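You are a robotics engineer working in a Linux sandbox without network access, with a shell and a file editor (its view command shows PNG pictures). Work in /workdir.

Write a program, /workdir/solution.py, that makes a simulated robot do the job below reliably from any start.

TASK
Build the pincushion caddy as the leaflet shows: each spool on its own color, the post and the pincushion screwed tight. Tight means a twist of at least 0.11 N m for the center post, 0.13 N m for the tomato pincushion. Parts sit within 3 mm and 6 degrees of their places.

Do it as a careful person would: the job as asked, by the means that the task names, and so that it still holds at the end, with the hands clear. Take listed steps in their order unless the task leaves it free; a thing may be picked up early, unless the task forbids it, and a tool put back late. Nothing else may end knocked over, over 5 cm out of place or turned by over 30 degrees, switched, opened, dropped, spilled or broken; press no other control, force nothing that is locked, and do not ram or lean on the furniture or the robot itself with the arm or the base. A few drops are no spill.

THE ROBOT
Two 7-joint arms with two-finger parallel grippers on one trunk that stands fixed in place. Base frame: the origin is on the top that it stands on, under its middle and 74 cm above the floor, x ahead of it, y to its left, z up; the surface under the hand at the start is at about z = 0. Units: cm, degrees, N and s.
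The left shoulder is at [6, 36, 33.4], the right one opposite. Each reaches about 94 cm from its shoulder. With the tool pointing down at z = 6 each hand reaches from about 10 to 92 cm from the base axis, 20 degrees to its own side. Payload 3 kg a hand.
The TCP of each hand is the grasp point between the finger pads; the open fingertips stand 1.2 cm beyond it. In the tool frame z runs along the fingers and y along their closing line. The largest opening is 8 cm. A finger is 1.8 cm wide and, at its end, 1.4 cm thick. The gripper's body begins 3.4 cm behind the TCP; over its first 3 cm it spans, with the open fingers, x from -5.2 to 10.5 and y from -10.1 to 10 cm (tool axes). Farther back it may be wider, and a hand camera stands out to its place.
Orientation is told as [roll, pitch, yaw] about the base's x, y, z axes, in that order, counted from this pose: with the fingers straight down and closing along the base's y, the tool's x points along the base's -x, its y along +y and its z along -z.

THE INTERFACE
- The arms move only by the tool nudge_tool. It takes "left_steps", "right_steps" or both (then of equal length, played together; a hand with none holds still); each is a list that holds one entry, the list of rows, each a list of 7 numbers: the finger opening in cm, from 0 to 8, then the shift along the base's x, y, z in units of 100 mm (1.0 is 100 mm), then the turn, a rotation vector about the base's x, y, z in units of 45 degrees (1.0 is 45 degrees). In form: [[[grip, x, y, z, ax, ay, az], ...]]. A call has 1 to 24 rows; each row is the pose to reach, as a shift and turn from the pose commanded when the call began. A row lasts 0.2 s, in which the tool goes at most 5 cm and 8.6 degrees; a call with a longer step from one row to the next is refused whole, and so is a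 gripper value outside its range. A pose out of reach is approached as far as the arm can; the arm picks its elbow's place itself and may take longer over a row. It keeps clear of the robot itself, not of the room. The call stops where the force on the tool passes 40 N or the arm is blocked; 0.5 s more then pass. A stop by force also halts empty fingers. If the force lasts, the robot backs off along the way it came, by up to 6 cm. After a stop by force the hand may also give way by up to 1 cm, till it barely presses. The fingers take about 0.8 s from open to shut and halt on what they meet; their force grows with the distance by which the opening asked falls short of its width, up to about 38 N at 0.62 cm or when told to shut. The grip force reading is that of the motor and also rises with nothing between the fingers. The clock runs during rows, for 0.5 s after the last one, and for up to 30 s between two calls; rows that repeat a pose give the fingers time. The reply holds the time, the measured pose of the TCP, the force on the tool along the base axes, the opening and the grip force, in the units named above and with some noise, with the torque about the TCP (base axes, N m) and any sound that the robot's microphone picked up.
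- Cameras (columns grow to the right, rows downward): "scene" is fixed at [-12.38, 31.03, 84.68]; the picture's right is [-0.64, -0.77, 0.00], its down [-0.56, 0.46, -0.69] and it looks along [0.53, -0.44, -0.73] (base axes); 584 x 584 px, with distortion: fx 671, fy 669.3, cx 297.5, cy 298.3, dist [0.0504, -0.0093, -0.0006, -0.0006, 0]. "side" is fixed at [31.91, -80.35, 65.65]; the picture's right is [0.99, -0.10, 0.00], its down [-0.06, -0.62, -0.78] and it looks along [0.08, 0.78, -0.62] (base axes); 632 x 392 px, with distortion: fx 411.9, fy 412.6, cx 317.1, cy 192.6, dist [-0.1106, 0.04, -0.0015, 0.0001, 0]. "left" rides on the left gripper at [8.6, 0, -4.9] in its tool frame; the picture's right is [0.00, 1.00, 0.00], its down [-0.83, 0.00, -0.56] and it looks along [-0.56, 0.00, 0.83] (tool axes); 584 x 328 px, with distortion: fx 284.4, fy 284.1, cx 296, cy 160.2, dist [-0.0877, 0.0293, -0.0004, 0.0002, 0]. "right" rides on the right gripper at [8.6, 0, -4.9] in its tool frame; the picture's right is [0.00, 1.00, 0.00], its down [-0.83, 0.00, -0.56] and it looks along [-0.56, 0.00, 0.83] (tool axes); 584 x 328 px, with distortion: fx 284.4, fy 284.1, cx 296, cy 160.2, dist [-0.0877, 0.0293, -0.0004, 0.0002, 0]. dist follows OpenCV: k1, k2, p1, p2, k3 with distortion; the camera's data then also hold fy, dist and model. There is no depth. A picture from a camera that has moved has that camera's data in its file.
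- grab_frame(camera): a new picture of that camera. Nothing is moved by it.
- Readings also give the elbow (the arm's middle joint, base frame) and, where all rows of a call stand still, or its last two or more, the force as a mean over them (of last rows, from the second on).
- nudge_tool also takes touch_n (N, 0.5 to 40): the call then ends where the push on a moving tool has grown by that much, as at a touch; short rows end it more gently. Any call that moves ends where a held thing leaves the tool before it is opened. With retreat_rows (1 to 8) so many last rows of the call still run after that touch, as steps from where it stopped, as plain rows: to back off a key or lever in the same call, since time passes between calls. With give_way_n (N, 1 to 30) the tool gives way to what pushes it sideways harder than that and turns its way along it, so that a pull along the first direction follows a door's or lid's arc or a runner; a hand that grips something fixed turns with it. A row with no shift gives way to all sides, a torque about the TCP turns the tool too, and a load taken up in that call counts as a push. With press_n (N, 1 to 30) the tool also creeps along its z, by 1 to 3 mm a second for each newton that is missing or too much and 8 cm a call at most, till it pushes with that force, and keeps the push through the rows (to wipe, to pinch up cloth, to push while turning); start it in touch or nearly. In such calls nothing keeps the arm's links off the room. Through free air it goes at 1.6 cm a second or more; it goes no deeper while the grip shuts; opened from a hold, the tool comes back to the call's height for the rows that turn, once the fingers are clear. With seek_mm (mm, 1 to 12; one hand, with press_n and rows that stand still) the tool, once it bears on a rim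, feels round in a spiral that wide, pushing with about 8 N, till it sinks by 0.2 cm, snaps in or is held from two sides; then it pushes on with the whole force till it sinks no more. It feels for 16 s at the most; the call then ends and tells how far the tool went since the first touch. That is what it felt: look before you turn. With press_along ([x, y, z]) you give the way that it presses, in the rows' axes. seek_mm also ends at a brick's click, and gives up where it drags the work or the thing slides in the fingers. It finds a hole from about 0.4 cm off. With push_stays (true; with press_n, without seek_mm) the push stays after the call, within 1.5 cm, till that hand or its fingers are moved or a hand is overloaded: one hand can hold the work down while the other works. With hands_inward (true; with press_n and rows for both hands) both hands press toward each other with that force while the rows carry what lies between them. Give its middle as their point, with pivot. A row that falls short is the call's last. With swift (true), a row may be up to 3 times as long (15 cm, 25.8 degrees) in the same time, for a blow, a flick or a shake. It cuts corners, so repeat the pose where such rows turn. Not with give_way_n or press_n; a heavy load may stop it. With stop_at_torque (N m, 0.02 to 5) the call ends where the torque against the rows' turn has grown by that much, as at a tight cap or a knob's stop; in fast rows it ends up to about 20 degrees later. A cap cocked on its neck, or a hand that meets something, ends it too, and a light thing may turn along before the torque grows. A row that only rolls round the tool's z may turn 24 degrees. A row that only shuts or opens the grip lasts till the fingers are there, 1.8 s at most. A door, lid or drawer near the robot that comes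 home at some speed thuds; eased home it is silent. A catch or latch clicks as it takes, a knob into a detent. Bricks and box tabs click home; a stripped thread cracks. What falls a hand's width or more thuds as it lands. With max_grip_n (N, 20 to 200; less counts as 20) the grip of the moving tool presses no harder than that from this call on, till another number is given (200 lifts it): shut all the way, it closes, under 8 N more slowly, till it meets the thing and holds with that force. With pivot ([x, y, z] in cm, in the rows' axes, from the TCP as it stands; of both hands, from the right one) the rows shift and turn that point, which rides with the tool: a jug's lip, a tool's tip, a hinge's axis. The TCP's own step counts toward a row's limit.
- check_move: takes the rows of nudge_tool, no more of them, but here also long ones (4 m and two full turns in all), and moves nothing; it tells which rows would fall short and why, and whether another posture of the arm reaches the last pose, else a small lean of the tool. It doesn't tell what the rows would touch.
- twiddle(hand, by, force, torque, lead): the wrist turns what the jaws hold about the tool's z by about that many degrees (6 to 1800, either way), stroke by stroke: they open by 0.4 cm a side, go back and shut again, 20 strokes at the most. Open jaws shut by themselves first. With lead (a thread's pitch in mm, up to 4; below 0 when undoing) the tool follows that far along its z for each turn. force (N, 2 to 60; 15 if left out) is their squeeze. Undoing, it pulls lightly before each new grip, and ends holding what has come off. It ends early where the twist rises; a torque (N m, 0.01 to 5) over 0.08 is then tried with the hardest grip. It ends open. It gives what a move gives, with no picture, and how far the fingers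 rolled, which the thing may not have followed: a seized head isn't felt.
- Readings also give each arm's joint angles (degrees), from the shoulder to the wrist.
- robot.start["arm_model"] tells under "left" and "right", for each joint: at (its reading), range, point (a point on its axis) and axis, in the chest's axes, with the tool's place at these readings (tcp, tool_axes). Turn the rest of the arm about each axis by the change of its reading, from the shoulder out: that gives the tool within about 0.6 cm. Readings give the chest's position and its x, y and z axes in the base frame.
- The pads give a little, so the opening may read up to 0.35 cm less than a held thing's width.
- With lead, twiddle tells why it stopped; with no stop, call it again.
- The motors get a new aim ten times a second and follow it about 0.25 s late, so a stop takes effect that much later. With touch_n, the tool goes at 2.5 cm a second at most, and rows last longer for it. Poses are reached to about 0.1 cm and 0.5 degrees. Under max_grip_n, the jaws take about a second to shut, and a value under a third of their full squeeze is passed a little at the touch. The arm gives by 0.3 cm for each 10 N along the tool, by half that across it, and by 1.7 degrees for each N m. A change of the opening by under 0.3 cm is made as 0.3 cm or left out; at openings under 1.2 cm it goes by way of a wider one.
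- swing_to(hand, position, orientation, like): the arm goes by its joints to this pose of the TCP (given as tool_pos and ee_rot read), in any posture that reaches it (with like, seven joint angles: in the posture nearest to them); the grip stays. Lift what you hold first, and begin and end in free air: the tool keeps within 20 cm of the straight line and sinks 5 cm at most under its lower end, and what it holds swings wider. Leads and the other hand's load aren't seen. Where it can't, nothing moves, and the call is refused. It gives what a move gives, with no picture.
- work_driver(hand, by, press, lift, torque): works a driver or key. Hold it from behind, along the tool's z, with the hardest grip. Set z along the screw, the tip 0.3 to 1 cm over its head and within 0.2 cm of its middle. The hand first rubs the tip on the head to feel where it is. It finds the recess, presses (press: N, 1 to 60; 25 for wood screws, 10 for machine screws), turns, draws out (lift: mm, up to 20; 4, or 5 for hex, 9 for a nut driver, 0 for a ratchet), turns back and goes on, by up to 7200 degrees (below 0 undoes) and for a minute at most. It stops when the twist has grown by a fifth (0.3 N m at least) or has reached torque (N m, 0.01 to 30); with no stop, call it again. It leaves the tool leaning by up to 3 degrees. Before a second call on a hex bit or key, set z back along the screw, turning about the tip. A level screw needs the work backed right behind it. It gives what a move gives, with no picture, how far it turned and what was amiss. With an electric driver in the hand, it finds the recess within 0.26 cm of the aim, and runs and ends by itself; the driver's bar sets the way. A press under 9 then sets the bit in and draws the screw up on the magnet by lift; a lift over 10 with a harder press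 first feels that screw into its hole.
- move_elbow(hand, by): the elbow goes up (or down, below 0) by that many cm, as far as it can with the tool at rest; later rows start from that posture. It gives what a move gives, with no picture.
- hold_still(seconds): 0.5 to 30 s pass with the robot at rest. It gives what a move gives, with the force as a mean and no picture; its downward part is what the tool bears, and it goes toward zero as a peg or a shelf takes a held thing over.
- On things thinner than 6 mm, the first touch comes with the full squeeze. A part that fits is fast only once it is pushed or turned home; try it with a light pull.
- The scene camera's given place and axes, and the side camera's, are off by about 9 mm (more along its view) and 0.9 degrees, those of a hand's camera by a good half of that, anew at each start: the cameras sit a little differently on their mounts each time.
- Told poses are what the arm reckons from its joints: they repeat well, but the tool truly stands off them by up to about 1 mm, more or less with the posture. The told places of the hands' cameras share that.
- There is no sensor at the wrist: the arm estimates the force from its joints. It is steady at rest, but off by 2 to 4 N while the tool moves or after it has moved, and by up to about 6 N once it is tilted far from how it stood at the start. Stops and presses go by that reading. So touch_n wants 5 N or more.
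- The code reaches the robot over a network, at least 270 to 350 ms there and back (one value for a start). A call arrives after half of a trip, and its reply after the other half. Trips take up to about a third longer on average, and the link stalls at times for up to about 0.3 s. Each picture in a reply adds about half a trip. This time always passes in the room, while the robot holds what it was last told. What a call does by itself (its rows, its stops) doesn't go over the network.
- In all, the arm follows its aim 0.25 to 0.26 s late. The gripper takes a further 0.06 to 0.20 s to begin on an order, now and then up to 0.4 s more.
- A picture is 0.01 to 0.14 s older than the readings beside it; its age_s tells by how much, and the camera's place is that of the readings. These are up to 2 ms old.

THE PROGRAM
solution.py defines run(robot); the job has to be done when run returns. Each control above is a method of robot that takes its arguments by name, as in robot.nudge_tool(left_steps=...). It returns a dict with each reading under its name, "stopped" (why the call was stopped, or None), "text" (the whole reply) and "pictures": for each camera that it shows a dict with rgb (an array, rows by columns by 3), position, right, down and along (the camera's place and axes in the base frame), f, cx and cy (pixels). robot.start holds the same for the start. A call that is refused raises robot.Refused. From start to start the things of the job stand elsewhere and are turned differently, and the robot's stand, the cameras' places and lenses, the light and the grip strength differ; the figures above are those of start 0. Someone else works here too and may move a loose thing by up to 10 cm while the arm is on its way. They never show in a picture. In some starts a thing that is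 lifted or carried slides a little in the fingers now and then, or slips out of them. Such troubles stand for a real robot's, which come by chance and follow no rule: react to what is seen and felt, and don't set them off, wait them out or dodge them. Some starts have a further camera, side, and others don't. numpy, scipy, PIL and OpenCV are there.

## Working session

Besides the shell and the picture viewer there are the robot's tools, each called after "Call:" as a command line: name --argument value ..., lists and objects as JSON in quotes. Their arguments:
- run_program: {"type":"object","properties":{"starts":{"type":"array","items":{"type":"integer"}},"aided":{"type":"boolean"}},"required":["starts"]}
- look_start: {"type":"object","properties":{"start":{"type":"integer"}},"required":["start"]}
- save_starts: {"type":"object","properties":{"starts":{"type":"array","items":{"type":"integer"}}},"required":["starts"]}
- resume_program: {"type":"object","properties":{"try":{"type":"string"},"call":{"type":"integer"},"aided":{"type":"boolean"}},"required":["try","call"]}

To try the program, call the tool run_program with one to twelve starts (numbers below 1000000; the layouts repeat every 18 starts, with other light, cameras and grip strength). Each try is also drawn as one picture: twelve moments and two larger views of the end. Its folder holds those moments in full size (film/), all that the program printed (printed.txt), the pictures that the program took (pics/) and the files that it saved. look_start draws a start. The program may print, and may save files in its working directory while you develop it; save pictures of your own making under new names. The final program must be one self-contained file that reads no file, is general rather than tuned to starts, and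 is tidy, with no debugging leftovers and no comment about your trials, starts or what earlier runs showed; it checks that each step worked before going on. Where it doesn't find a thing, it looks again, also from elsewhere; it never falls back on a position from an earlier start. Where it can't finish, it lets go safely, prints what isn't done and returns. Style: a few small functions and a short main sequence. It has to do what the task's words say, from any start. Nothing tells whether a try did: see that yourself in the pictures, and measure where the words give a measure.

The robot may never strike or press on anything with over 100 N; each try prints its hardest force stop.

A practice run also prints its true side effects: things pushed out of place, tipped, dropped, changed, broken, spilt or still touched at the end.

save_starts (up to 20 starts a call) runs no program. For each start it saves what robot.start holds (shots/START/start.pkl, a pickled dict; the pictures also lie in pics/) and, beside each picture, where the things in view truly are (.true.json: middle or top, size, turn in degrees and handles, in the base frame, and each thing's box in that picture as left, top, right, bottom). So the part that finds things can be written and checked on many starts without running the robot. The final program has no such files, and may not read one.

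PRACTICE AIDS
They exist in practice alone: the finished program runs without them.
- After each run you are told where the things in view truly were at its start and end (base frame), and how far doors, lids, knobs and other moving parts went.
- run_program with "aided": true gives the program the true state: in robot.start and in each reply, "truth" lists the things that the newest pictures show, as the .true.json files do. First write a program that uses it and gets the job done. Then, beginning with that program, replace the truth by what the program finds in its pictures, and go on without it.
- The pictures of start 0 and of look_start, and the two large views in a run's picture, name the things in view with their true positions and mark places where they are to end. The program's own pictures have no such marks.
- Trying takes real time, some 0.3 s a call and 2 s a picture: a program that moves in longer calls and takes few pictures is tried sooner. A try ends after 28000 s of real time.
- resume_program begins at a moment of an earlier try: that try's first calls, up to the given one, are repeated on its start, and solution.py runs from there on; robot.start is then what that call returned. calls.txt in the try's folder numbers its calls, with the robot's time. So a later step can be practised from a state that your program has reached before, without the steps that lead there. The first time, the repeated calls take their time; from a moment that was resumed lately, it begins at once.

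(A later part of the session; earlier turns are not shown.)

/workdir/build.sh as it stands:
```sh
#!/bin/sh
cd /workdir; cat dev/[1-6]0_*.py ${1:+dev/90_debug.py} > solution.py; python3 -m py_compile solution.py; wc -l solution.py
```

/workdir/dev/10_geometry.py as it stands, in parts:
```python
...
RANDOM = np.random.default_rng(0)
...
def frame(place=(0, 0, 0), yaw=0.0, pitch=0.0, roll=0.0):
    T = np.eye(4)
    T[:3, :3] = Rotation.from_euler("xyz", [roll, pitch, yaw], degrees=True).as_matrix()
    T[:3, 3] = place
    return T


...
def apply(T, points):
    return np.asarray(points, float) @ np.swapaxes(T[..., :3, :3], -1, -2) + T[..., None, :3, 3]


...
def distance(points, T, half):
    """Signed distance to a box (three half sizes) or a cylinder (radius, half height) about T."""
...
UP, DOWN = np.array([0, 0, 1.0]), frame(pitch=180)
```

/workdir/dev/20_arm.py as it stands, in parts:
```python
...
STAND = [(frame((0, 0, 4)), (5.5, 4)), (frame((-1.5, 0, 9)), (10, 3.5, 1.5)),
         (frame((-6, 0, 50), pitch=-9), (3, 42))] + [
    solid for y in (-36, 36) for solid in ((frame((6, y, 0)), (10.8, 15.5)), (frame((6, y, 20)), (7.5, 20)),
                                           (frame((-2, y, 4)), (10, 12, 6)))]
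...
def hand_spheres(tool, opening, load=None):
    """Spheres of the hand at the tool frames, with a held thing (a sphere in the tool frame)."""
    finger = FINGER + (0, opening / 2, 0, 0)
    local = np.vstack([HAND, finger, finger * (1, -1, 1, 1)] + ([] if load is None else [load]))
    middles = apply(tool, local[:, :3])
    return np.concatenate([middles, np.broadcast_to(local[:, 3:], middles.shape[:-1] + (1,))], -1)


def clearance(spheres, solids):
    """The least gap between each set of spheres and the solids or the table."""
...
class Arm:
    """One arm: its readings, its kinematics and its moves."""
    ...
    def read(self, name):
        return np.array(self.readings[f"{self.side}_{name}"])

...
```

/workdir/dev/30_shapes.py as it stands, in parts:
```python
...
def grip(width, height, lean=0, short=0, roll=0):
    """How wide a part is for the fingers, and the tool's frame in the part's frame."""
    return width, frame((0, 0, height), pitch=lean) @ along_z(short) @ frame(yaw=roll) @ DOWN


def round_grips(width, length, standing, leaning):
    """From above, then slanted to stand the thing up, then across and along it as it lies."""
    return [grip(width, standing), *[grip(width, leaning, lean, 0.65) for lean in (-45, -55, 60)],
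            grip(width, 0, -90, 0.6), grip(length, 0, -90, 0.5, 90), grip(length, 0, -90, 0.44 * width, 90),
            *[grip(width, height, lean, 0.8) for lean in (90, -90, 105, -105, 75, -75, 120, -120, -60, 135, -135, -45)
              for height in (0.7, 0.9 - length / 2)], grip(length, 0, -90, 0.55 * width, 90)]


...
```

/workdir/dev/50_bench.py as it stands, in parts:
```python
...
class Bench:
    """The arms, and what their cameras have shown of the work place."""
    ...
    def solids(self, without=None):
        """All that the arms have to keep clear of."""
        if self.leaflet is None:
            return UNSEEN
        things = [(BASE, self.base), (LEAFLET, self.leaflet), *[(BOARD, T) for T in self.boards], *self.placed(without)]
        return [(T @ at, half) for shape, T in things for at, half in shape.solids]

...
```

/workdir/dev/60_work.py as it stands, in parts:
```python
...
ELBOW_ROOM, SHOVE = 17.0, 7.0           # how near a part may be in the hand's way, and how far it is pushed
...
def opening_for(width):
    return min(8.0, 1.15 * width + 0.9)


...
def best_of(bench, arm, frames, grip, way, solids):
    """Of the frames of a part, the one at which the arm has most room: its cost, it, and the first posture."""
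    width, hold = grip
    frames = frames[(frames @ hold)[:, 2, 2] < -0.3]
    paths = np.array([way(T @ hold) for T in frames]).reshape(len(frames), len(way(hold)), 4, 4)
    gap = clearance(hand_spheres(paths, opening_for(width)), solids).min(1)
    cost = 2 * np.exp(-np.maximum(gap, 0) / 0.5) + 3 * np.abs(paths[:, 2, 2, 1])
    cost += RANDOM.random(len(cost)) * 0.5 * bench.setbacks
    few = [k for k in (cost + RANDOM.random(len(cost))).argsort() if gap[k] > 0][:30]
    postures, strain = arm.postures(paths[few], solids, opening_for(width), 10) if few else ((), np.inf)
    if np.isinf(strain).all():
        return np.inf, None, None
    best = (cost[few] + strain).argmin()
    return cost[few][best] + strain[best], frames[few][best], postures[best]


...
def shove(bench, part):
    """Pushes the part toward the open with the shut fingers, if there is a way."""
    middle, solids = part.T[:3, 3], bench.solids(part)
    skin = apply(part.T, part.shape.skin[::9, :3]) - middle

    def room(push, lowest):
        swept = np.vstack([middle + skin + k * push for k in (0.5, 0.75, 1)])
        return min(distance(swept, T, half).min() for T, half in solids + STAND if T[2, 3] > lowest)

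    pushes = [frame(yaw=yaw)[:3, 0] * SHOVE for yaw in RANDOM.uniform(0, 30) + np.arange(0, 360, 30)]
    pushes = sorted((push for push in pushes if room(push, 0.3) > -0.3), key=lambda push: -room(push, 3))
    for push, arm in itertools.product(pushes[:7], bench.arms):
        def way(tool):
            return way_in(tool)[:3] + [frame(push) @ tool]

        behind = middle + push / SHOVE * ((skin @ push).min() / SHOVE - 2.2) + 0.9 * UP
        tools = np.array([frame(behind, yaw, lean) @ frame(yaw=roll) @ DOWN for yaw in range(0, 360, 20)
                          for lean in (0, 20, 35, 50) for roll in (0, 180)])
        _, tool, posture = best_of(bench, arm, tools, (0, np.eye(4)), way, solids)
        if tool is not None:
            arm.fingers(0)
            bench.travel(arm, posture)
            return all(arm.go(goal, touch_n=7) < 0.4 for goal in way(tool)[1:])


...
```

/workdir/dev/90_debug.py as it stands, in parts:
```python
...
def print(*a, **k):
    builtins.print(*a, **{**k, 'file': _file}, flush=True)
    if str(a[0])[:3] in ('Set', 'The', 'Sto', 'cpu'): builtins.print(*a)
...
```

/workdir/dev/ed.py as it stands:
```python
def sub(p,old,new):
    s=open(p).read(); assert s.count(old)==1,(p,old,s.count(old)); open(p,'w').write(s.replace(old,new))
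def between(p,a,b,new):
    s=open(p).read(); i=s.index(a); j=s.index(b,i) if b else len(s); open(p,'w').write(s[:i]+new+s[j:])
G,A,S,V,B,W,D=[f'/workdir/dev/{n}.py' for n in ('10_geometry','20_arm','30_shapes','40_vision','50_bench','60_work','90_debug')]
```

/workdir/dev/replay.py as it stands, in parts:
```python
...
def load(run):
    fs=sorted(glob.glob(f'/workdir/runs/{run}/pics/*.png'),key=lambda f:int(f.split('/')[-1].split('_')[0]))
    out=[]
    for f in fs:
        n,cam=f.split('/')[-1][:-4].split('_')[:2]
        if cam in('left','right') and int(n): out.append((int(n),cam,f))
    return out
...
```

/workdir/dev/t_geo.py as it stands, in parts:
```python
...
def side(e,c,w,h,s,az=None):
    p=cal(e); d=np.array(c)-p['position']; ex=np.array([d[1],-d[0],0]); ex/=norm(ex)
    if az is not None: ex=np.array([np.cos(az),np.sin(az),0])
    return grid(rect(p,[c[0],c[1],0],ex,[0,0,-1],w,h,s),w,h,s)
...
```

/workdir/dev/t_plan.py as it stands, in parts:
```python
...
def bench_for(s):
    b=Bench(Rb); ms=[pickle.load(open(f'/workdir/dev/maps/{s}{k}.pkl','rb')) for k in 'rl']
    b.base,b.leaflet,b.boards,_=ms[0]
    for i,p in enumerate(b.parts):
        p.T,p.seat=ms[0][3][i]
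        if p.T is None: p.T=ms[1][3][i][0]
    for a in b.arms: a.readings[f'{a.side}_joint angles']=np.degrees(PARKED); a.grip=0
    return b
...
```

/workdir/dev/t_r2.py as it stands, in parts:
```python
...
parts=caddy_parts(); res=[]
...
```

```bash
cd /workdir && python3 - <<'E'
import sys; sys.path.insert(0,'dev')
from ed import *
sub(W,'gap = clearance(hand_spheres(paths, opening_for(width)), solids).min(1)','gap = clearance(hand_spheres(paths, opening_for(width)), solids + STAND).min(1)')
E
cat > dev/t_sh.py <<'E'
import sys; sys.path.insert(0,'/workdir/dev')
import t_plan
from t_plan import *
np.set_printoptions(precision=2)
rng=np.random.default_rng(int(sys.argv[1])); k=int(sys.argv[2])
b=bench_for(35); p=b.parts[k]
for i,q in enumerate(b.parts):
    q.done=i<k
    if i>k: q.T=None
w,L=(2.96,4.3) if k else (2.1,6.4)
extra=[grip(w,0.15-L/2,lean,0.8) for lean in (90,-90,105,-105,120,-120,135,-135,150,-150)]
def feasible(grips):
    for n,g in enumerate(grips):
        for arm in b.arms[::-1]:
            if np.isfinite(best_of(b,arm,p.T@p.turns,g,way_in,b.solids(p))[0]): return f'{arm.side[0]}{n}'
class Found(Exception): pass
def travel(self,arm,q,*a): raise Found(arm.side[0])
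Bench.travel=travel; Arm.fingers=lambda *a: None
t0=time.time()
while time.time()-t0<float(sys.argv[3]):
    r,az,yaw=rng.uniform(10.5,14.5),rng.uniform(-100,10),rng.uniform(0,360)
    p.T=frame(np.r_[6,36,w/2+0.02]+r*frame(yaw=az)[:3,0],yaw,90)
    skin=np.pad(apply(p.T,p.shape.skin[::5,:3]),((0,0),(0,1)))
    if min(distance(skin[:,:3],T,h).min() for T,h in b.solids(p))<0 or norm(skin[:,:2]-(6,36),axis=1).min()<8: continue
    a=feasible(p.grips); e=None if a else feasible(extra); s=None
    if not a:
        try: shove(b,p)
        except Found as f: s=str(f)
    print(k,f'{r:.1f} {az:.0f} rel {(yaw-az+180)%360-180:.0f}',a,e,s,flush=True)
E
cd dev; export OMP_NUM_THREADS=1 OPENBLAS_NUM_THREADS=1; python3 t_sh.py 1 4 400 > /tmp/sh4.txt & python3 t_sh.py 2 0 400 > /tmp/sh0.txt; wait; python3 - <<'E'
import numpy as np
for f in ('/tmp/sh4.txt','/tmp/sh0.txt'):
    R=[l.split() for l in open(f)]
    print(f)
    for lo in np.arange(10.5,14.5,0.5):
        r=[x for x in R if lo<=float(x[1])<lo+0.5]
        print(lo,len(r),'now',sum(x[5]!='None' for x in r),'+extra',sum(x[6]!='None' for x in r),'shove only',sum(x[6]=='None' and x[7]!='None' for x in r),'none',[(x[2],x[4]) for x in r if x[5:]==['None']*3][:8])
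    import collections; print(collections.Counter(x[6] for x in R))
E
```

```text
/tmp/sh4.txt
10.5 17 now 1 +extra 2 shove only 0 none [('-17', '-149'), ('-29', '-24'), ('-26', '-3'), ('-30', '167'), ('-72', '-14'), ('6', '-172'), ('-79', '-38'), ('-81', '150')]
11.0 25 now 3 +extra 9 shove only 0 none [('-10', '-104'), ('-30', '-41'), ('-44', '96'), ('-49', '82'), ('8', '-7'), ('-73', '-109'), ('-14', '114'), ('-61', '-103')]
11.5 17 now 7 +extra 1 shove only 0 none [('-82', '72'), ('-99', '-28'), ('-15', '92'), ('-40', '111'), ('-29', '167'), ('-14', '104'), ('-89', '-4'), ('-39', '-120')]
12.0 11 now 2 +extra 4 shove only 0 none [('-25', '81'), ('-98', '127'), ('-94', '-36'), ('-87', '74'), ('-30', '168')]
12.5 13 now 11 +extra 0 shove only 0 none [('-87', '-48'), ('-83', '65')]
13.0 15 now 15 +extra 0 shove only 0 none []
13.5 16 now 15 +extra 0 shove only 0 none [('-93', '153')]
14.0 10 now 10 +extra 0 shove only 0 none []
Counter({'None': 110, 'r6': 7, 'r5': 7, 'r4': 2})
/tmp/sh0.txt
10.5 13 now 0 +extra 0 shove only 0 none [('-34', '-64'), ('-50', '-134'), ('-67', '71'), ('7', '-146'), ('-72', '-65'), ('-0', '-118'), ('-43', '135'), ('-20', '58')]
11.0 24 now 1 +extra 2 shove only 0 none [('-3', '-113'), ('-80', '-63'), ('-50', '-70'), ('-57', '-98'), ('-93', '31'), ('-48', '113'), ('-52', '-92'), ('-93', '154')]
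11.5 22 now 2 +extra 3 shove only 0 none [('-67', '0'), ('-42', '120'), ('2', '-80'), ('-46', '7'), ('-34', '-169'), ('-90', '145'), ('-94', '6'), ('4', '35')]
12.0 18 now 2 +extra 3 shove only 0 none [('-51', '-19'), ('-35', '-99'), ('-68', '-58'), ('-71', '-25'), ('-28', '106'), ('-76', '37'), ('-51', '-53'), ('-74', '134')]
12.5 18 now 5 +extra 1 shove only 0 none [('-35', '-15'), ('6', '75'), ('-99', '153'), ('-21', '91'), ('-68', '106'), ('-64', '64'), ('-33', '-26'), ('-89', '22')]
13.0 28 now 12 +extra 1 shove only 0 none [('-38', '92'), ('-88', '126'), ('-45', '22'), ('-46', '15'), ('-74', '101'), ('-76', '54'), ('-75', '5'), ('-99', '169')]
13.5 17 now 7 +extra 1 shove only 1 none [('-45', '-65'), ('-40', '-35'), ('-87', '75'), ('-95', '-13'), ('-51', '68'), ('-85', '64'), ('-44', '64'), ('-89', '105')]
14.0 17 now 13 +extra 0 shove only 2 none [('-52', '-84'), ('2', '-170')]
Counter({'None': 149, 'r6': 5, 'l6': 3, 'r3': 2, 'r5': 1})
```

```bash
cd /workdir && python3 - <<'E'
import json,glob,numpy as np
for k in range(18):
    d=json.load(open(f'shots/{k}/pics/000_scene.true.json')); d=d if isinstance(d,list) else d['things']
    out=[]
    for t in d:
        if t['name'].split()[-1] in('spool','post','pincushion'):
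            c=np.array(t['centre']); r=np.hypot(c[0]-6,abs(c[1])-36)
            if r<19: out.append(f"{t['name'].split()[-1]} {c} r {r:.1f} tilt {t.get('tilt')}")
    print(k,' | '.join(out))
E
```

```text
0 
1 post [ 18.2 -26.8   2.1] r 15.3 tilt 91 | pincushion [ 16.7 -23.6   3.1] r 16.4 tilt 0
2 spool [10.9 20.   1.4] r 16.7 tilt 90
3 spool [16.3 29.5  3.2] r 12.2 tilt 0 | pincushion [ 10.9 -22.5   3.1] r 14.4 tilt 0
4 spool [16.  27.3  1.4] r 13.3 tilt 90 | pincushion [ 22.1 -27.7   3.1] r 18.1 tilt 0
5 spool [15.2 24.7  3.2] r 14.6 tilt 0
6 spool [17.3 24.   3.2] r 16.5 tilt 0 | spool [20.2 38.4  1.4] r 14.4 tilt 90
7 spool [21.1 26.1  3.2] r 18.1 tilt 0
8 
9 
10 spool [16.6 24.3  1.4] r 15.8 tilt 90 | post [ 15.  -24.3   1.1] r 14.8 tilt 90
11 spool [18.7 33.8  1.4] r 12.9 tilt 90 | pincushion [ 12.  -18.1   3.1] r 18.9 tilt 0
12 spool [21.8 29.1  1.4] r 17.2 tilt 90
13 
14 
15 post [ 14.  -19.8   1.1] r 18.1 tilt 90
16 spool [21.7 27.6  3.2] r 17.8 tilt 0
17 spool [16.2 28.4  1.4] r 12.7 tilt 90
```

```bash
cd /workdir && python3 - <<'E'
import sys; sys.path.insert(0,'dev')
from ed import *
sub(S,'''    """From above, then slanted to stand the thing up, then across and along it as it lies."""
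''','''    """From above, then slanted to stand the thing up, then across and along it as it lies, and last by its very end."""
''')
sub(S,'''              for height in (0.7, 0.9 - length / 2)], grip(length, 0, -90, 0.55 * width, 90)]
''','''              for height in (0.7, 0.9 - length / 2)], grip(length, 0, -90, 0.55 * width, 90),
            *[grip(width, 0.15 - length / 2, lean, 0.8) for lean in (105, -105, 120, -120, 135)]]
''')
sub(W,'''    for push, arm in itertools.product(pushes[:7], bench.arms):
''','''    for push, arm in itertools.product(pushes[:9], bench.arms):
''')
sub(W,'''        behind = middle + push / SHOVE * ((skin @ push).min() / SHOVE - 2.2) + 0.9 * UP
        tools = np.array([frame(behind, yaw, lean) @ frame(yaw=roll) @ DOWN for yaw in range(0, 360, 20)
                          for lean in (0, 20, 35, 50) for roll in (0, 180)])
''','''        behind = middle + push / SHOVE * ((skin @ push).min() / SHOVE - 2.2)
        tools = np.array([frame(behind + height * UP, yaw, lean) @ frame(yaw=roll) @ DOWN for height in (0.9, 1.3)
                          for yaw in range(0, 360, 20) for lean in (0, 20, 35, 50) for roll in (0, 180)])
''')
sub(W,'''for yaw in RANDOM.uniform(0, 30) + np.arange(0, 360, 30)]''','''for yaw in RANDOM.uniform(0, 20) + np.arange(0, 360, 20)]''')
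sub(W,'pushes[:9]','pushes[:14]')
s=open('dev/t_sh.py').read().replace("e=None if a else feasible(extra)","e=None").replace("rng.uniform(10.5,14.5)","rng.uniform(11.5,14.5)").replace("str(f)\n","str(f)\n")
open('dev/t_sh.py','w').write(s)
E
cat > dev/t_shs.py <<'E'
import numpy as np
for f in ('/tmp/sh4.txt','/tmp/sh0.txt'):
    R=[l.split() for l in open(f)]
    print(f)
    for lo in np.arange(11.5,14.5,0.5):
        r=[x for x in R if lo<=float(x[1])<lo+0.5]
        print(lo,len(r),'grip',sum(x[5]!='None' for x in r),'shove only',sum(x[7]!='None' for x in r),'none',[(int(x[2]),int(x[4])) for x in r if x[5:]==['None']*3][:12])
E
cd dev; export OMP_NUM_THREADS=1 OPENBLAS_NUM_THREADS=1; python3 t_sh.py 1 4 400 > /tmp/sh4.txt & python3 t_sh.py 2 0 400 > /tmp/sh0.txt; wait; python3 t_shs.py
```

```text
/tmp/sh4.txt
11.5 33 grip 22 shove only 0 none [(-30, 167), (6, -172), (-79, -38), (-81, 150), (-49, 82), (-93, 80), (-94, 170), (-92, 121), (-77, 74), (-57, 106), (-95, 48)]
12.0 40 grip 30 shove only 0 none [(-82, 72), (-99, -28), (-14, 104), (-44, 96), (-39, -120), (-73, -109), (-32, 46), (1, 56), (-45, 81), (-57, 118)]
12.5 25 grip 18 shove only 0 none [(-40, 111), (-98, 127), (-94, -36), (-87, 74), (-91, -35), (-100, 176), (-87, -84)]
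13.0 25 grip 24 shove only 0 none [(-83, 65)]
13.5 20 grip 19 shove only 0 none [(-93, 153)]
14.0 23 grip 23 shove only 0 none []
/tmp/sh0.txt
11.5 22 grip 5 shove only 0 none [(-34, -64), (-96, -12), (-98, 38), (-67, 71), (-72, -65), (0, -118), (-31, -151), (-65, -15), (-10, -102), (-48, -6), (-40, -76), (-33, 85)]
12.0 29 grip 8 shove only 0 none [(-67, 0), (-3, -113), (-80, -63), (2, -80), (-50, -70), (-57, -98), (-93, 31), (-46, 7), (-48, 113), (-52, -92), (-93, 154), (-19, 84)]
12.5 20 grip 8 shove only 0 none [(-42, 120), (-35, -99), (-68, -58), (-90, 145), (-71, -25), (-28, 106), (-51, -53), (-46, 71), (-74, 134), (-57, -41), (-87, -111), (-68, -42)]
13.0 15 grip 7 shove only 1 none [(-35, -15), (-99, 153), (-99, 169), (-64, 64), (-97, 128), (-33, -26), (-89, 22)]
13.5 16 grip 9 shove only 4 none [(-38, 92), (-95, -13), (-51, 68)]
14.0 18 grip 13 shove only 5 none []
```

```bash
cd /workdir && ./build.sh && awk 'length>120' dev/[1-6]0_*.py; wc -l solution.py; grep -n "debug\|CHAOS\|truth" solution.py | head; export OMP_NUM_THREADS=1 OPENBLAS_NUM_THREADS=1; timeout 500 python3 dev/t_plan.py 17 4 11 10 2>&1 | tail -50
```

```text
1335 solution.py
1335 solution.py
4 cent>l0(1.0) screw[0.9 1.2] purp>r0(1.3) i0005 yell_r14(5.7)[ 52. -36.]L i04c7 yell_r3(3.1)[ 52. -38.] yell>r0(1.1) pink>r0(1.1) blue>r0(1.0) peta>r0(2.3) pinc>l0(1.7) screw[0.7 0.9] 25
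10 i0500 cent_l20(8.0)[37.  9.]L icbcc cent_l1(4.2)[37.  9.] cent>l0(0.9) screw[0.9 1.2] purp>r0(1.3) i0105 yell_r1(6.0)[23. 17.] yell>r0(1.1) pink>r0(1.1) ia6c9 blue_r1(4.3)[37.  9.] blue>r0(1.1) peta>r0(2.2) pinc>r0(3.9) screw[0.8 0.8] 25
11 ic9b7 cent_l3(4.0)[21. 18.] cent>r0(1.3) screw[1.3 1.1] i0004 blue_r0(0.7)[31. 14.] i0004 purp_r31(7.2)[ 41. -30.]L i96c7 purp_r3(3.1)[ 39. -32.] purp>r0(1.6) yell>r0(1.2) pink>r0(1.2) blue>r0(1.0) peta>l1(2.5) i0503 pinc_l1(2.3)[ 21. -16.] pinc>l0(1.3) screw[1. 1.] 47
17 cent>l0(1.0) screw[1.1 1.1] purp>r0(1.3) yell>r0(1.1) pink>r0(0.8) i0005 blue_r3(5.0)[ 23. -11.] blue>l0(1.7) peta>l0(1.8) pinc>l0(1.2) screw[0.9 0.8] 13
```

```bash
cd /workdir && sed -n 1,460p solution.py
```

```text
"""Builds the pincushion caddy: the post, four spools on their colours, the petal plate and the pincushion.

Each hand's camera is first calibrated on the base. Things are then found by laying models of their shapes
over the pictures. A part that lies is stood up before it is set on, and every step is checked by sight or feel.
"""
import contextlib
import copy
import itertools

import cv2
import numpy as np
from numpy.linalg import inv, norm
from scipy.ndimage import gaussian_filter
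from scipy.optimize import linear_sum_assignment
from scipy.sparse.csgraph import dijkstra
from scipy.spatial.distance import cdist
from scipy.spatial.transform import Rotation

RANDOM = np.random.default_rng(0)


class Setback(Exception):
    """A step did not work out; it may be tried again after a fresh look."""


class NoWay(Setback):
    """A move can't be made from here; nothing was touched."""


# ---------------------------------------------------------------- frames (4 x 4, cm and degrees)

def frame(place=(0, 0, 0), yaw=0.0, pitch=0.0, roll=0.0):
    T = np.eye(4)
    T[:3, :3] = Rotation.from_euler("xyz", [roll, pitch, yaw], degrees=True).as_matrix()
    T[:3, 3] = place
    return T


def along_z(length):
    return frame((0, 0, length))


def screw_step(v):
    """The frames of shifts v[..., :3] and rotation vectors v[..., 3:6] (radians)."""
    T = np.tile(np.eye(4), v.shape[:-1] + (1, 1))
    T[..., :3, 3], T[..., :3, :3] = v[..., :3], Rotation.from_rotvec(v[..., 3:6]).as_matrix()
    return T


def apply(T, points):
    return np.asarray(points, float) @ np.swapaxes(T[..., :3, :3], -1, -2) + T[..., None, :3, 3]


def raised(T, height):
    return along_z(height) @ T


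def aligned(T, axis):
    """The frame, turned about its origin so that its z runs along the axis."""
    turned = T.copy()
    turned[:3, :3] = Rotation.align_vectors([axis], [T[:3, 2]])[0].as_matrix() @ T[:3, :3]
    return turned


def distance(points, T, half):
    """Signed distance to a box (three half sizes) or a cylinder (radius, half height) about T."""
    local = (points - T[:3, 3]) @ T[:3, :3]
    if len(half) == 2:
        local = np.stack([np.hypot(local[..., 0], local[..., 1]), local[..., 2]], -1)
    over = np.abs(local) - half
    return norm(np.maximum(over, 0), axis=-1) + np.minimum(over.max(-1), 0)


UP, DOWN = np.array([0, 0, 1.0]), frame(pitch=180)


# ---------------------------------------------------------------- the arms

# Spheres (x, y, z, radius) that fill the hand, in the tool frame.
HAND = np.array(
    [(0, y, -6.2, 2.6) for y in np.linspace(-7.6, 7.6, 7)]
    + [(x, y, -4.7, 1.2) for x in (-0.8, 0.8) for y in (-9, 9)]
    + [(0, y, -9, 3.2) for y in (-6, -2, 2, 6)]
    + [(-4.4, y, z, 1.2) for y in (-1, 1) for z in (-5.4, -7.8)]
    + [(9.35, 0, -6.7, 2.2), (5, 0, -8.4, 1.3), (0, -6, -13.5, 3.5), (0, 6, -13.5, 3.5)]
    + [(0, 0, z, 5.0) for z in (-14, -19, -24)])
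# One finger, with y counted from its pad.
FINGER = np.array([(x, 0.75, z, 0.6) for x in (-0.35, 0.35) for z in (0.55, -0.5)] + [(0, 1.7, -2.5, 1.0)])
# The mast between the arms, its foot, and the pillars of the arms with the room that the robot keeps from them.
STAND = [(frame((0, 0, 4)), (5.5, 4)), (frame((-1.5, 0, 9)), (10, 3.5, 1.5)),
         (frame((-6, 0, 50), pitch=-9), (3, 42))] + [
    solid for y in (-36, 36) for solid in ((frame((6, y, 0)), (10.8, 15.5)), (frame((6, y, 20)), (7.5, 20)),
                                           (frame((-2, y, 4)), (10, 12, 6)))]
READY = np.radians([0, -30, 0, 130, 0, 80, 0])
PARKED = np.radians([10, -40, -45, 133, -28, 65, -45])
JOINT_MARGIN = np.radians([10, 10, 10, 4, 10, 10, 10])
WRIST_CURL = np.radians(140)


def hand_spheres(tool, opening, load=None):
    """Spheres of the hand at the tool frames, with a held thing (a sphere in the tool frame)."""
    finger = FINGER + (0, opening / 2, 0, 0)
    local = np.vstack([HAND, finger, finger * (1, -1, 1, 1)] + ([] if load is None else [load]))
    middles = apply(tool, local[:, :3])
    return np.concatenate([middles, np.broadcast_to(local[:, 3:], middles.shape[:-1] + (1,))], -1)


def clearance(spheres, solids):
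    """The least gap between each set of spheres and the solids or the table."""
    middles = spheres[..., :3]
    gap = middles[..., 2]
    for T, half in solids:
        gap = np.minimum(gap, distance(middles, T, half))
    return (gap - spheres[..., 3]).min(-1)


class Arm:
    """One arm: its readings, its kinematics and its moves."""

    def __init__(self, robot, side, readings):
        self.robot, self.side, self.readings = robot, side, readings
        self.other, self.load, self.grip = None, None, 8.0
        picture = robot.start["pictures"][side]
        camera = frame(picture["position"])
        camera[:3, :3] = np.transpose([picture["right"], picture["down"], picture["along"]])
        self.mount, self.white = inv(self.tool) @ camera, None
        model = robot.start["arm_model"][side]
        chest = frame(robot.start["chest position"])
        chest[:3, :3] = np.transpose(robot.start["chest axes"])
        self.zero = np.radians(model["at"])
        self.low = np.radians(model["range"])[:, 0] + JOINT_MARGIN
        self.high = np.radians(model["range"])[:, 1] - JOINT_MARGIN
        self.high[5] = min(self.high[5], WRIST_CURL)
        self.points = apply(chest, model["point"])
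        self.axes = model["axis"] @ chest[:3, :3].T
        self.axes /= norm(self.axes, axis=1, keepdims=True)
        self.twists = np.zeros((7, 4, 4))
        self.twists[:, :3, :3] = np.cross(np.eye(3), self.axes[:, None])
        self.twists[:, :3, 3] = np.cross(self.points, self.axes)
        self.zero_tool = frame(model["tcp"])
        self.zero_tool[:3, :3] = np.transpose(model["tool_axes"])
        self.zero_tool = chest @ self.zero_tool

    def read(self, name):
        return np.array(self.readings[f"{self.side}_{name}"])

    @property
    def tool(self):
        return frame(self.read("tool_pos"), *self.read("ee_rot")[::-1]) @ DOWN

    @property
    def joints(self):
        return np.radians(self.read("joint angles"))

    def chain(self, q):
        """Tool frames, joint points and joint axes for rows of joint angles."""
        angle = (q - self.zero)[:, :, None, None]
        T = np.eye(4) + np.sin(angle) * self.twists + (1 - np.cos(angle)) * (self.twists @ self.twists)
        for j in range(1, 7):
            T[:, j] = T[:, j - 1] @ T[:, j]
        points = apply(T, self.points[:, None])[:, :, 0]
        return T[:, 6] @ self.zero_tool, points, (T[..., :3, :3] @ self.axes[..., None])[..., 0]

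    def solve(self, tools, q, rounds):
        """Joint angles near q for the tool frames, and which of them get there."""
        for _ in range(rounds):
            at, points, axes = self.chain(q)
            turn = Rotation.from_matrix(tools[:, :3, :3] @ at[:, :3, :3].swapaxes(1, 2)).as_rotvec()
            miss = np.hstack([(tools[:, :3, 3] - at[:, :3, 3]) / 30, turn])
            J = np.concatenate([np.cross(axes, at[:, None, :3, 3] - points) / 30, axes], 2)
            J[(q <= self.low) | (q >= self.high)] *= 0.3
            step = (J @ np.linalg.solve(J.swapaxes(1, 2) @ J + 1e-3 * np.eye(6), miss[..., None]))[..., 0]
            q = np.clip(q + step / np.maximum(1, 2 * np.abs(step).max(1, keepdims=True)), self.low, self.high)
        return q, norm(miss, axis=1) < 3e-3

    def links(self, q):
        """Tool frames and the spheres that fill the arm; the first four are at the shoulder."""
        tool, P, A = self.chain(q)
        shoulder, bend, elbow, wrist = P[:, 1], P[:, 2], P[:, 3], P[:, 4]
        forearm = A[:, 4] * np.sign(((wrist - elbow) * A[:, 4]).sum(1, keepdims=True))
        bar = A[:, 5] * (-1 if self.side == "left" else 1)
        spheres = [(shoulder + k * A[:, 1], 7.5) for k in (-6, 6)]
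        spheres += [(shoulder + k * (bend - shoulder), 7.5) for k in (0.25, 0.5, 0.75)]
        spheres += [(elbow + k * A[:, 3], 7.5) for k in (-5.5, 5.5)]
        spheres += [(wrist - k * forearm, 7) for k in (22, 30)]
        spheres += [(wrist - k * forearm + 7.5 * bar, 5) for k in (7, 14)]
        spheres += [(wrist + k * bar, 6) for k in (-0.5, 7)]
        return tool, np.stack([np.column_stack([c, np.full(len(q), r)]) for c, r in spheres], 1)

    def room(self, q, solids, opening, load, other_q):
        """The gap between the arm, in each posture, and the solids, the stand and the other arm."""
        tool, links = self.links(q)
        own = np.concatenate([links[:, 4:], hand_spheres(tool, opening, load)], 1)
        tool, links = self.other.links(other_q[None])
        other = np.vstack([links[0], hand_spheres(tool[0], self.other.grip)])
        between = cdist(own[..., :3].reshape(-1, 3), other[:, :3]) - other[:, 3]
        between = (between.min(1).reshape(len(q), -1) - own[..., 3]).min(1)
        return np.minimum(clearance(own, solids + STAND), between - 2)

    def postures(self, paths, solids, opening, seeds=8):
        """For each path of tool frames, the best posture at its beginning and that posture's cost."""
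        paths = np.repeat(paths, seeds, 0)
        to = paths[:, -1, :3, 3] - 20 * paths[:, -1, :3, 2] - self.points[0]
        q = READY + RANDOM.normal(size=(len(paths), 7)) * np.radians([0, 10, 35, 10, 35, 20, 70])
        q[:, 0] = np.arctan2(to[:, 1], to[:, 0]) * self.axes[0, 2] - q[:, 2]
        q[::seeds] = self.joints
        cost = np.zeros(len(paths))
        for k in range(paths.shape[1]):
            live = np.flatnonzero(np.isfinite(cost))
            if not len(live):
                break
            q[live], reached = self.solve(paths[live, -1 - k], q[live], 8 if k else 25)
            spare = np.minimum(q[live] - self.low, self.high - q[live])
            gap = self.room(q[live], solids, opening, None, PARKED)
            strain = np.exp(-spare / 0.15).sum(1) + np.exp(-np.maximum(gap, 0))
            strain += 0.1 * (q[live][:, [0, 2, 4]] ** 2).sum(1)
            cost[live] = np.where(reached & (gap > 0), np.maximum(cost[live], strain), np.inf)
        cost += 0.1 * norm(q - self.joints, axis=1)
        best = cost.reshape(-1, seeds).argmin(1) + np.arange(0, len(cost), seeds)
        return q[best], cost[best]

    def route(self, goal, solids):
        """Postures that lead to the goal by straight joint moves through free air."""
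        def room(q):
            return self.room(q, solids, self.read("gripper_width"), self.load, self.other.joints)

        ends = np.array([self.joints, goal])
        need = np.minimum(room(ends) - 0.3, 2.5)
        mixed = RANDOM.dirichlet([0.6, 0.6, 0.5], 150) @ np.vstack([ends, READY])
        mixed = np.clip(mixed + RANDOM.normal(size=mixed.shape) * 0.25, self.low, self.high)
        nodes = np.vstack([ends, mixed[room(mixed) > 4]])
        length = cdist(nodes, nodes) + 0.3
        for _ in range(300):
            before = dijkstra(length, indices=1, return_predecessors=True)[1]
            if before[0] < 0:
                break
            way = [0]
            while way[-1] != 1:
                way.append(before[way[-1]])
            for a, b in zip(way, way[1:]):
                q = np.linspace(nodes[a], nodes[b], int(length[a, b] * 25))
                least = np.minimum(need + 5 * cdist(q, ends), 2.5).min(1)
                if (room(q) < least).any():
                    length[a, b] = length[b, a] = np.inf
                    break
            else:
                return nodes[way]
        raise NoWay(f"no free way for the {self.side} arm")

    def call(self, control, **arguments):
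        """Uses a control of the robot and keeps its readings."""
        try:
            reply = getattr(self.robot, control)(**arguments)
        except self.robot.Refused as refusal:
            raise NoWay(f"{control} was refused: {refusal}")
        self.readings.update(reply)
        return reply

    def swing(self, goal, solids):
        """Goes to a posture in short joint moves."""
        way = self.route(goal, solids)
        for a, b in zip(way, way[1:]):
            for q in np.linspace(a, b, int(np.abs(b - a).max() / 1.0) + 2)[1:]:
                tool = self.chain(q[None])[0][0]
                angles = Rotation.from_matrix((tool @ DOWN)[:3, :3]).as_euler("xyz", degrees=True)
                reply = self.call("swing_to", hand=self.side, position=tool[:3, 3].tolist(),
                                  orientation=angles.tolist(), like=np.degrees(q).tolist())
                if reply["stopped"]:
                    raise Setback(f"the {self.side} arm was stopped: {reply['stopped']}")

    def nudge(self, rows, **options):
        """Plays rows of a shift (cm) and a rotation vector (degrees) with the present grip."""
        steps = [[self.grip, *(np.divide(row, [10] * 3 + [45] * 3).tolist())] for row in rows]
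        return self.call("nudge_tool", **{f"{self.side}_steps": [steps]}, **options)

    def go(self, goal, step=2.0, **options):
        """Moves the tool in a straight line; gives the distance that is left."""
        here = self.tool
        turn = Rotation.from_matrix(goal[:3, :3] @ here[:3, :3].T).as_rotvec(degrees=True)
        move = np.r_[goal[:3, 3] - here[:3, 3], turn]
        count = min(24, int(max(norm(move[:3]) / step, norm(turn) / 6)) + 1)
        self.nudge(np.linspace(0 * move, move, count + 1)[1:], **options)
        return norm(goal[:3, 3] - self.tool[:3, 3])

    def fingers(self, opening, **options):
        """Opens or shuts the fingers; gives the opening that they reach."""
        self.grip = float(opening)
        self.nudge(np.zeros((2, 6)), **options)
        return float(self.read("gripper_width"))

    def still_holds(self):
        if self.load is not None and self.fingers(0) < 1:
            self.load = None
        return self.load is not None


# ---------------------------------------------------------------- the things

THREADS = ("purple", "yellow", "pink", "blue")
# A paint is a streak in log(red / green) and log(blue / green), counted from the cream of the base:
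# its middle, its half length and its width; then its log(brightness).
PAINTS = {
    "purple": ((0.35, 0.78), (0.06, 0.14), 0.05, -0.7), "yellow": ((0.12, -0.95), (0, 0.2), 0.035, -0.55),
    "pink": ((0.39, 0.28), (0.05, 0.05), 0.04, -0.35), "blue": ((-0.42, 0.73), (0.13, -0.1), 0.05, -0.85),
    "red": ((1.3, -0.05), (0.35, 0.12), 0.08, -1.1), "leaf": ((-0.6, -0.43), (0.15, 0), 0.05, -0.65),
    "teal": ((-0.43, 0.09), (0.05, 0), 0.04, -0.4), "mat": ((-0.55, -0.1), (0.06, 0.01), 0.04, -0.7),
    "wood": ((0.21, -0.24), (0.035, -0.05), 0.025, -0.35), "brown": ((0.23, -0.09), (0.05, -0.06), 0.025, -1.1),
    "brass": ((0.19, -0.7), (0.04, -0.2), 0.04, -0.6), "dark": ((0.34, -0.4), (0.05, -0.07), 0.06, -1.2),
    "cream": ((0, 0), (0.015, -0.02), 0.018, 0), "paper": ((-0.02, 0.07), (0.015, -0.02), 0.02, 0),
    "felt": ((-0.08, 0.155), (0.015, -0.02), 0.02, -0.4), "table": ((0.07, -0.04), (0.02, -0.03), 0.02, -0.3)}
PAINT = {name: i for i, name in enumerate([*PAINTS, "disc"])}


class Shape:
    """Skin rows hold a point, its normal, an area and a paint. Crease rows hold a point, its step
    along the crease and two normals: it shows as an edge where only the first faces the eye.
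    Solids are what hides other things and what the hand avoids."""

    def __init__(self, skin=(), creases=(), solids=()):
        self.skin, self.creases = np.reshape(skin, (-1, 8)), np.reshape(creases, (-1, 12))
        self.solids = list(solids)

    def __add__(self, other):
        return Shape(np.vstack([self.skin, other.skin]), np.vstack([self.creases, other.creases]),
                     self.solids + other.solids)

    def moved(self, T):
        skin, creases = self.skin.copy(), self.creases.reshape(-1, 4, 3) @ T[:3, :3].T
        skin[:, :3], skin[:, 3:6] = apply(T, skin[:, :3]), skin[:, 3:6] @ T[:3, :3].T
        creases[:, 0] += T[:3, 3]
        return Shape(skin, creases, [(T @ at, half) for at, half in self.solids])


def cylinder(radius, bottom, top):
    return along_z((bottom + top) / 2), (radius, (top - bottom) / 2)


def lathe(profile, solids=()):
    """A turned shape; the profile (radius, z, paint up to the next point) runs up the outside."""
    def around(*vectors, count):
        turns = Rotation.from_euler("z", np.arange(count)[:, None] * 2 * np.pi / count)
        return np.hstack([turns.apply(v) for v in vectors])

    corners = np.array([(r, 0, z) for r, z, _ in profile])
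    sides = np.diff(corners, axis=0)
    normals = np.cross((0, 1, 0), sides) / norm(sides, axis=1, keepdims=True)
    facets = Rotation.from_euler("z", [[-5], [5]], degrees=True)
    skin, creases = [], [np.zeros((0, 12))]
    for k, (side, normal) in enumerate(zip(sides, normals)):
        rings = int(norm(side) / 0.3) + 1
        for point in corners[k] + np.outer(np.arange(rings) + 0.5, side) / rings:
            rest = (point[0] * norm(side) / rings * np.pi / 18, PAINT[profile[k][2]])
            skin.append(np.hstack([around(point, normal, count=36), np.tile(rest, (36, 1))]))
            if side[2]:
                pairs = itertools.permutations(facets.apply(normal))
                creases += [around(point, side / rings, *pair, count=36) for pair in pairs]
        if k:
            pairs, count = list(itertools.permutations(normals[k - 1:k + 1])), int(12 + 20 * corners[k, 0])
            if profile[k][2] != profile[k - 1][2]:
                pairs.append((normals[k - 1] + normal, -normals[k - 1] - normal))
            step = (0, 2 * np.pi * corners[k, 0] / count, 0)
            creases += [around(corners[k], step, *pair, count=count) for pair in pairs]
    return Shape(np.vstack(skin), np.vstack(creases), solids)


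def slab(outline, thickness, paint, solids=()):
    """A flat thing with its top at z = 0; the outline runs counterclockwise."""
    points = np.column_stack([outline, np.zeros(len(outline))])
    along = (np.roll(points, -1, 0) - np.roll(points, 1, 0)) / 2
    up = np.tile(UP, (len(points), 1))
    out = np.cross(along, up)
    creases = [np.hstack([rim, along, *pair]) for rim, face in ((points, up), (points - thickness * up, -up))
               for pair in itertools.permutations((face, out))]
    step = np.ptp(outline, axis=0).max() / 40
    grid = itertools.product(*[np.arange(values.min() + step / 2, values.max(), step) for values in outline.T])
    skin = [(x, y, 0, 0, 0, 1, step ** 2, PAINT[paint]) for x, y in grid
            if cv2.pointPolygonTest(np.float32(outline), (x, y), False) > 0]
    return Shape(skin, creases, solids)


def rectangle(x, y):
    corners = np.array([(x, y), (-x, y), (-x, -y), (x, -y), (x, y)])
    return np.vstack([np.linspace(a, b, 30, endpoint=False) for a, b in zip(corners, corners[1:])])


def hole(radius, paint):
    return lathe([(radius + 0.01, 0, paint), (radius, 0, paint), (radius, -0.1, None)])


PINS = [frame(yaw=yaw) @ frame((4, 0, 0)) for yaw in (45, 135, 225, 315)]


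def base_shape():
    """The base on its mat; its frame lies in the middle of its top."""
    edge = [(5.65 + 0.55 * np.cos(a), 0.55 * (np.sin(a) - 1), "cream") for a in np.linspace(0, np.pi / 2, 4)]
    shape = lathe([(0, -1.4, "cream"), (6.2, -1.4, "cream"), *edge, (0.38, 0, "brass"), (0.38, 1, "brass"),
                   (0.28, 1.1, "brass"), (0, 1.1, None)], [cylinder(6.1, -1.4, -0.05), cylinder(0.38, 0, 1.05)])
    shape += lathe([(8.2, -1.4, "mat"), (6.4, -1.4, None)], [cylinder(15, -1.7, -1.4)])
    disc = lathe([(1.74, 0, "cream"), (1.73, 0, "disc"), (0.19, 0, None)])
    pin = lathe([(0.19, 0.2, "brass"), (0.19, 5.3, None)], [cylinder(0.2, 0, 5.6)])
    for T in PINS:
        shape.skin = shape.skin[norm(shape.skin[:, :3] - T[:3, 3], axis=1) > 1.73]
        shape += (disc + pin).moved(T)
    return shape


def spool_shape(thread):
    end = [(0.25, 2.03), (0.37, 2.15), (1.42, 2.15), (1.5, 2.07), (1.5, 1.87)]
    return lathe([(0, -2.03, "dark"), *[(r, -z, "wood") for r, z in end], (1.43, -1.72, thread), (1.43, 1.72, "wood"),
                  *[(r, z, "wood") for r, z in end[:0:-1]], (0.25, 2.03, "dark"), (0, 2.03, None)],
                 [cylinder(1.44, -2.06, 2.06)])


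def post_shape():
    return lathe([(0, -3.2, "dark"), (0.45, -3.2, "brown"), (1, -3.2, "brown"), (1.09, -3.11, "brown"),
                  (1.09, 1.36, "brown"), (1, 1.45, "brown"), (0.39, 1.45, "brass"), (0.39, 3.1, "brass"),
                  (0.29, 3.2, "brass"), (0, 3.2, None)], [cylinder(1.09, -3.2, 1.45), cylinder(0.39, 1.45, 3.2)])


def tomato_shape():
    """A lobed ball on a wooden collar; eight cords run down its grooves from a star."""
    def at(latitude):
        return 2.8 * np.cos(latitude), 0.22 + 1.95 * np.sin(latitude)

    ball = [(*at(latitude), "red") for latitude in np.linspace(-1.1, np.pi / 2, 19)]
    shape = lathe([(0, -2.1, "wood"), (1.25, -2.1, "wood"), *ball],
                  [cylinder(2.55, -0.3, 0.7), cylinder(1.8, -1, 1.5), cylinder(1.15, -2.05, 1.85)])
    shape.skin[shape.skin[:, 2] > 2.01, 7] = PAINT["leaf"]
    latitudes = np.r_[np.linspace(1.265, 1.14, 5), np.linspace(1.1, -1.1, 22)]
    (r, z), half = at(latitudes), np.interp(latitudes, (1.11, 1.265), (0.075, 0.32))
    for side, yaw in itertools.product((-1, 1), range(0, 360, 45)):
        points = np.column_stack([np.sqrt(r ** 2 - half ** 2), side * half, z])
        normals = (points - (0, 0, 0.22)) / np.square((2.8, 2.8, 1.95))
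        cord = np.hstack([points, np.gradient(points, axis=0), normals, -normals])
        shape += Shape(creases=cord).moved(frame(yaw=yaw))
    lobes = np.abs(np.sin(4 * np.arctan2(shape.creases[:, 1], shape.creases[:, 0])))
    shape.creases[:, :2] *= np.where(shape.creases[:, 2] > -1.6, 0.945 + 0.055 * lobes, 1)[:, None]
    return shape


def plate_shape():
    """Four petals with a hole for each pin, round a hole for the post's stud."""
    t = np.linspace(-2.1, 2.1, 40)
    cos, sin = np.cos(t), np.sin(t)
    petal = np.column_stack([2.817 + 2.558 * cos, 1.575 * sin * (1 + 0.129 * cos * (1 - cos)), 0 * t])
    outline = np.vstack([apply(T @ frame((-4, 0, 0)), petal) for T in PINS])[:, :2]
    shape = slab(outline, 0.5, "teal") + hole(0.48, "teal")
    for T in PINS:
        shape += (hole(0.3, "teal") + Shape(solids=[(frame((-1, 0, -0.25)), (2.3, 1.35, 0.25))])).moved(T)
    return shape.moved(along_z(0.25))


def board_shape():
    """The felt of a board, with room left for the pegs and the rails."""
    pegs = [(frame((-6, y, 0.6)), (0.45, 0.6)) for y in (-3.5, 5.5)]
    rails = [(frame((x, 0.5, 0.6)), (0.3, 3.2, 0.6)) for x in (3, 7)]
    return slab(rectangle(12.15, 9.15), 0, "felt", [(along_z(-0.5), (12.5, 9.5, 0.5))] + pegs + rails)


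def leaflet_shape():
```

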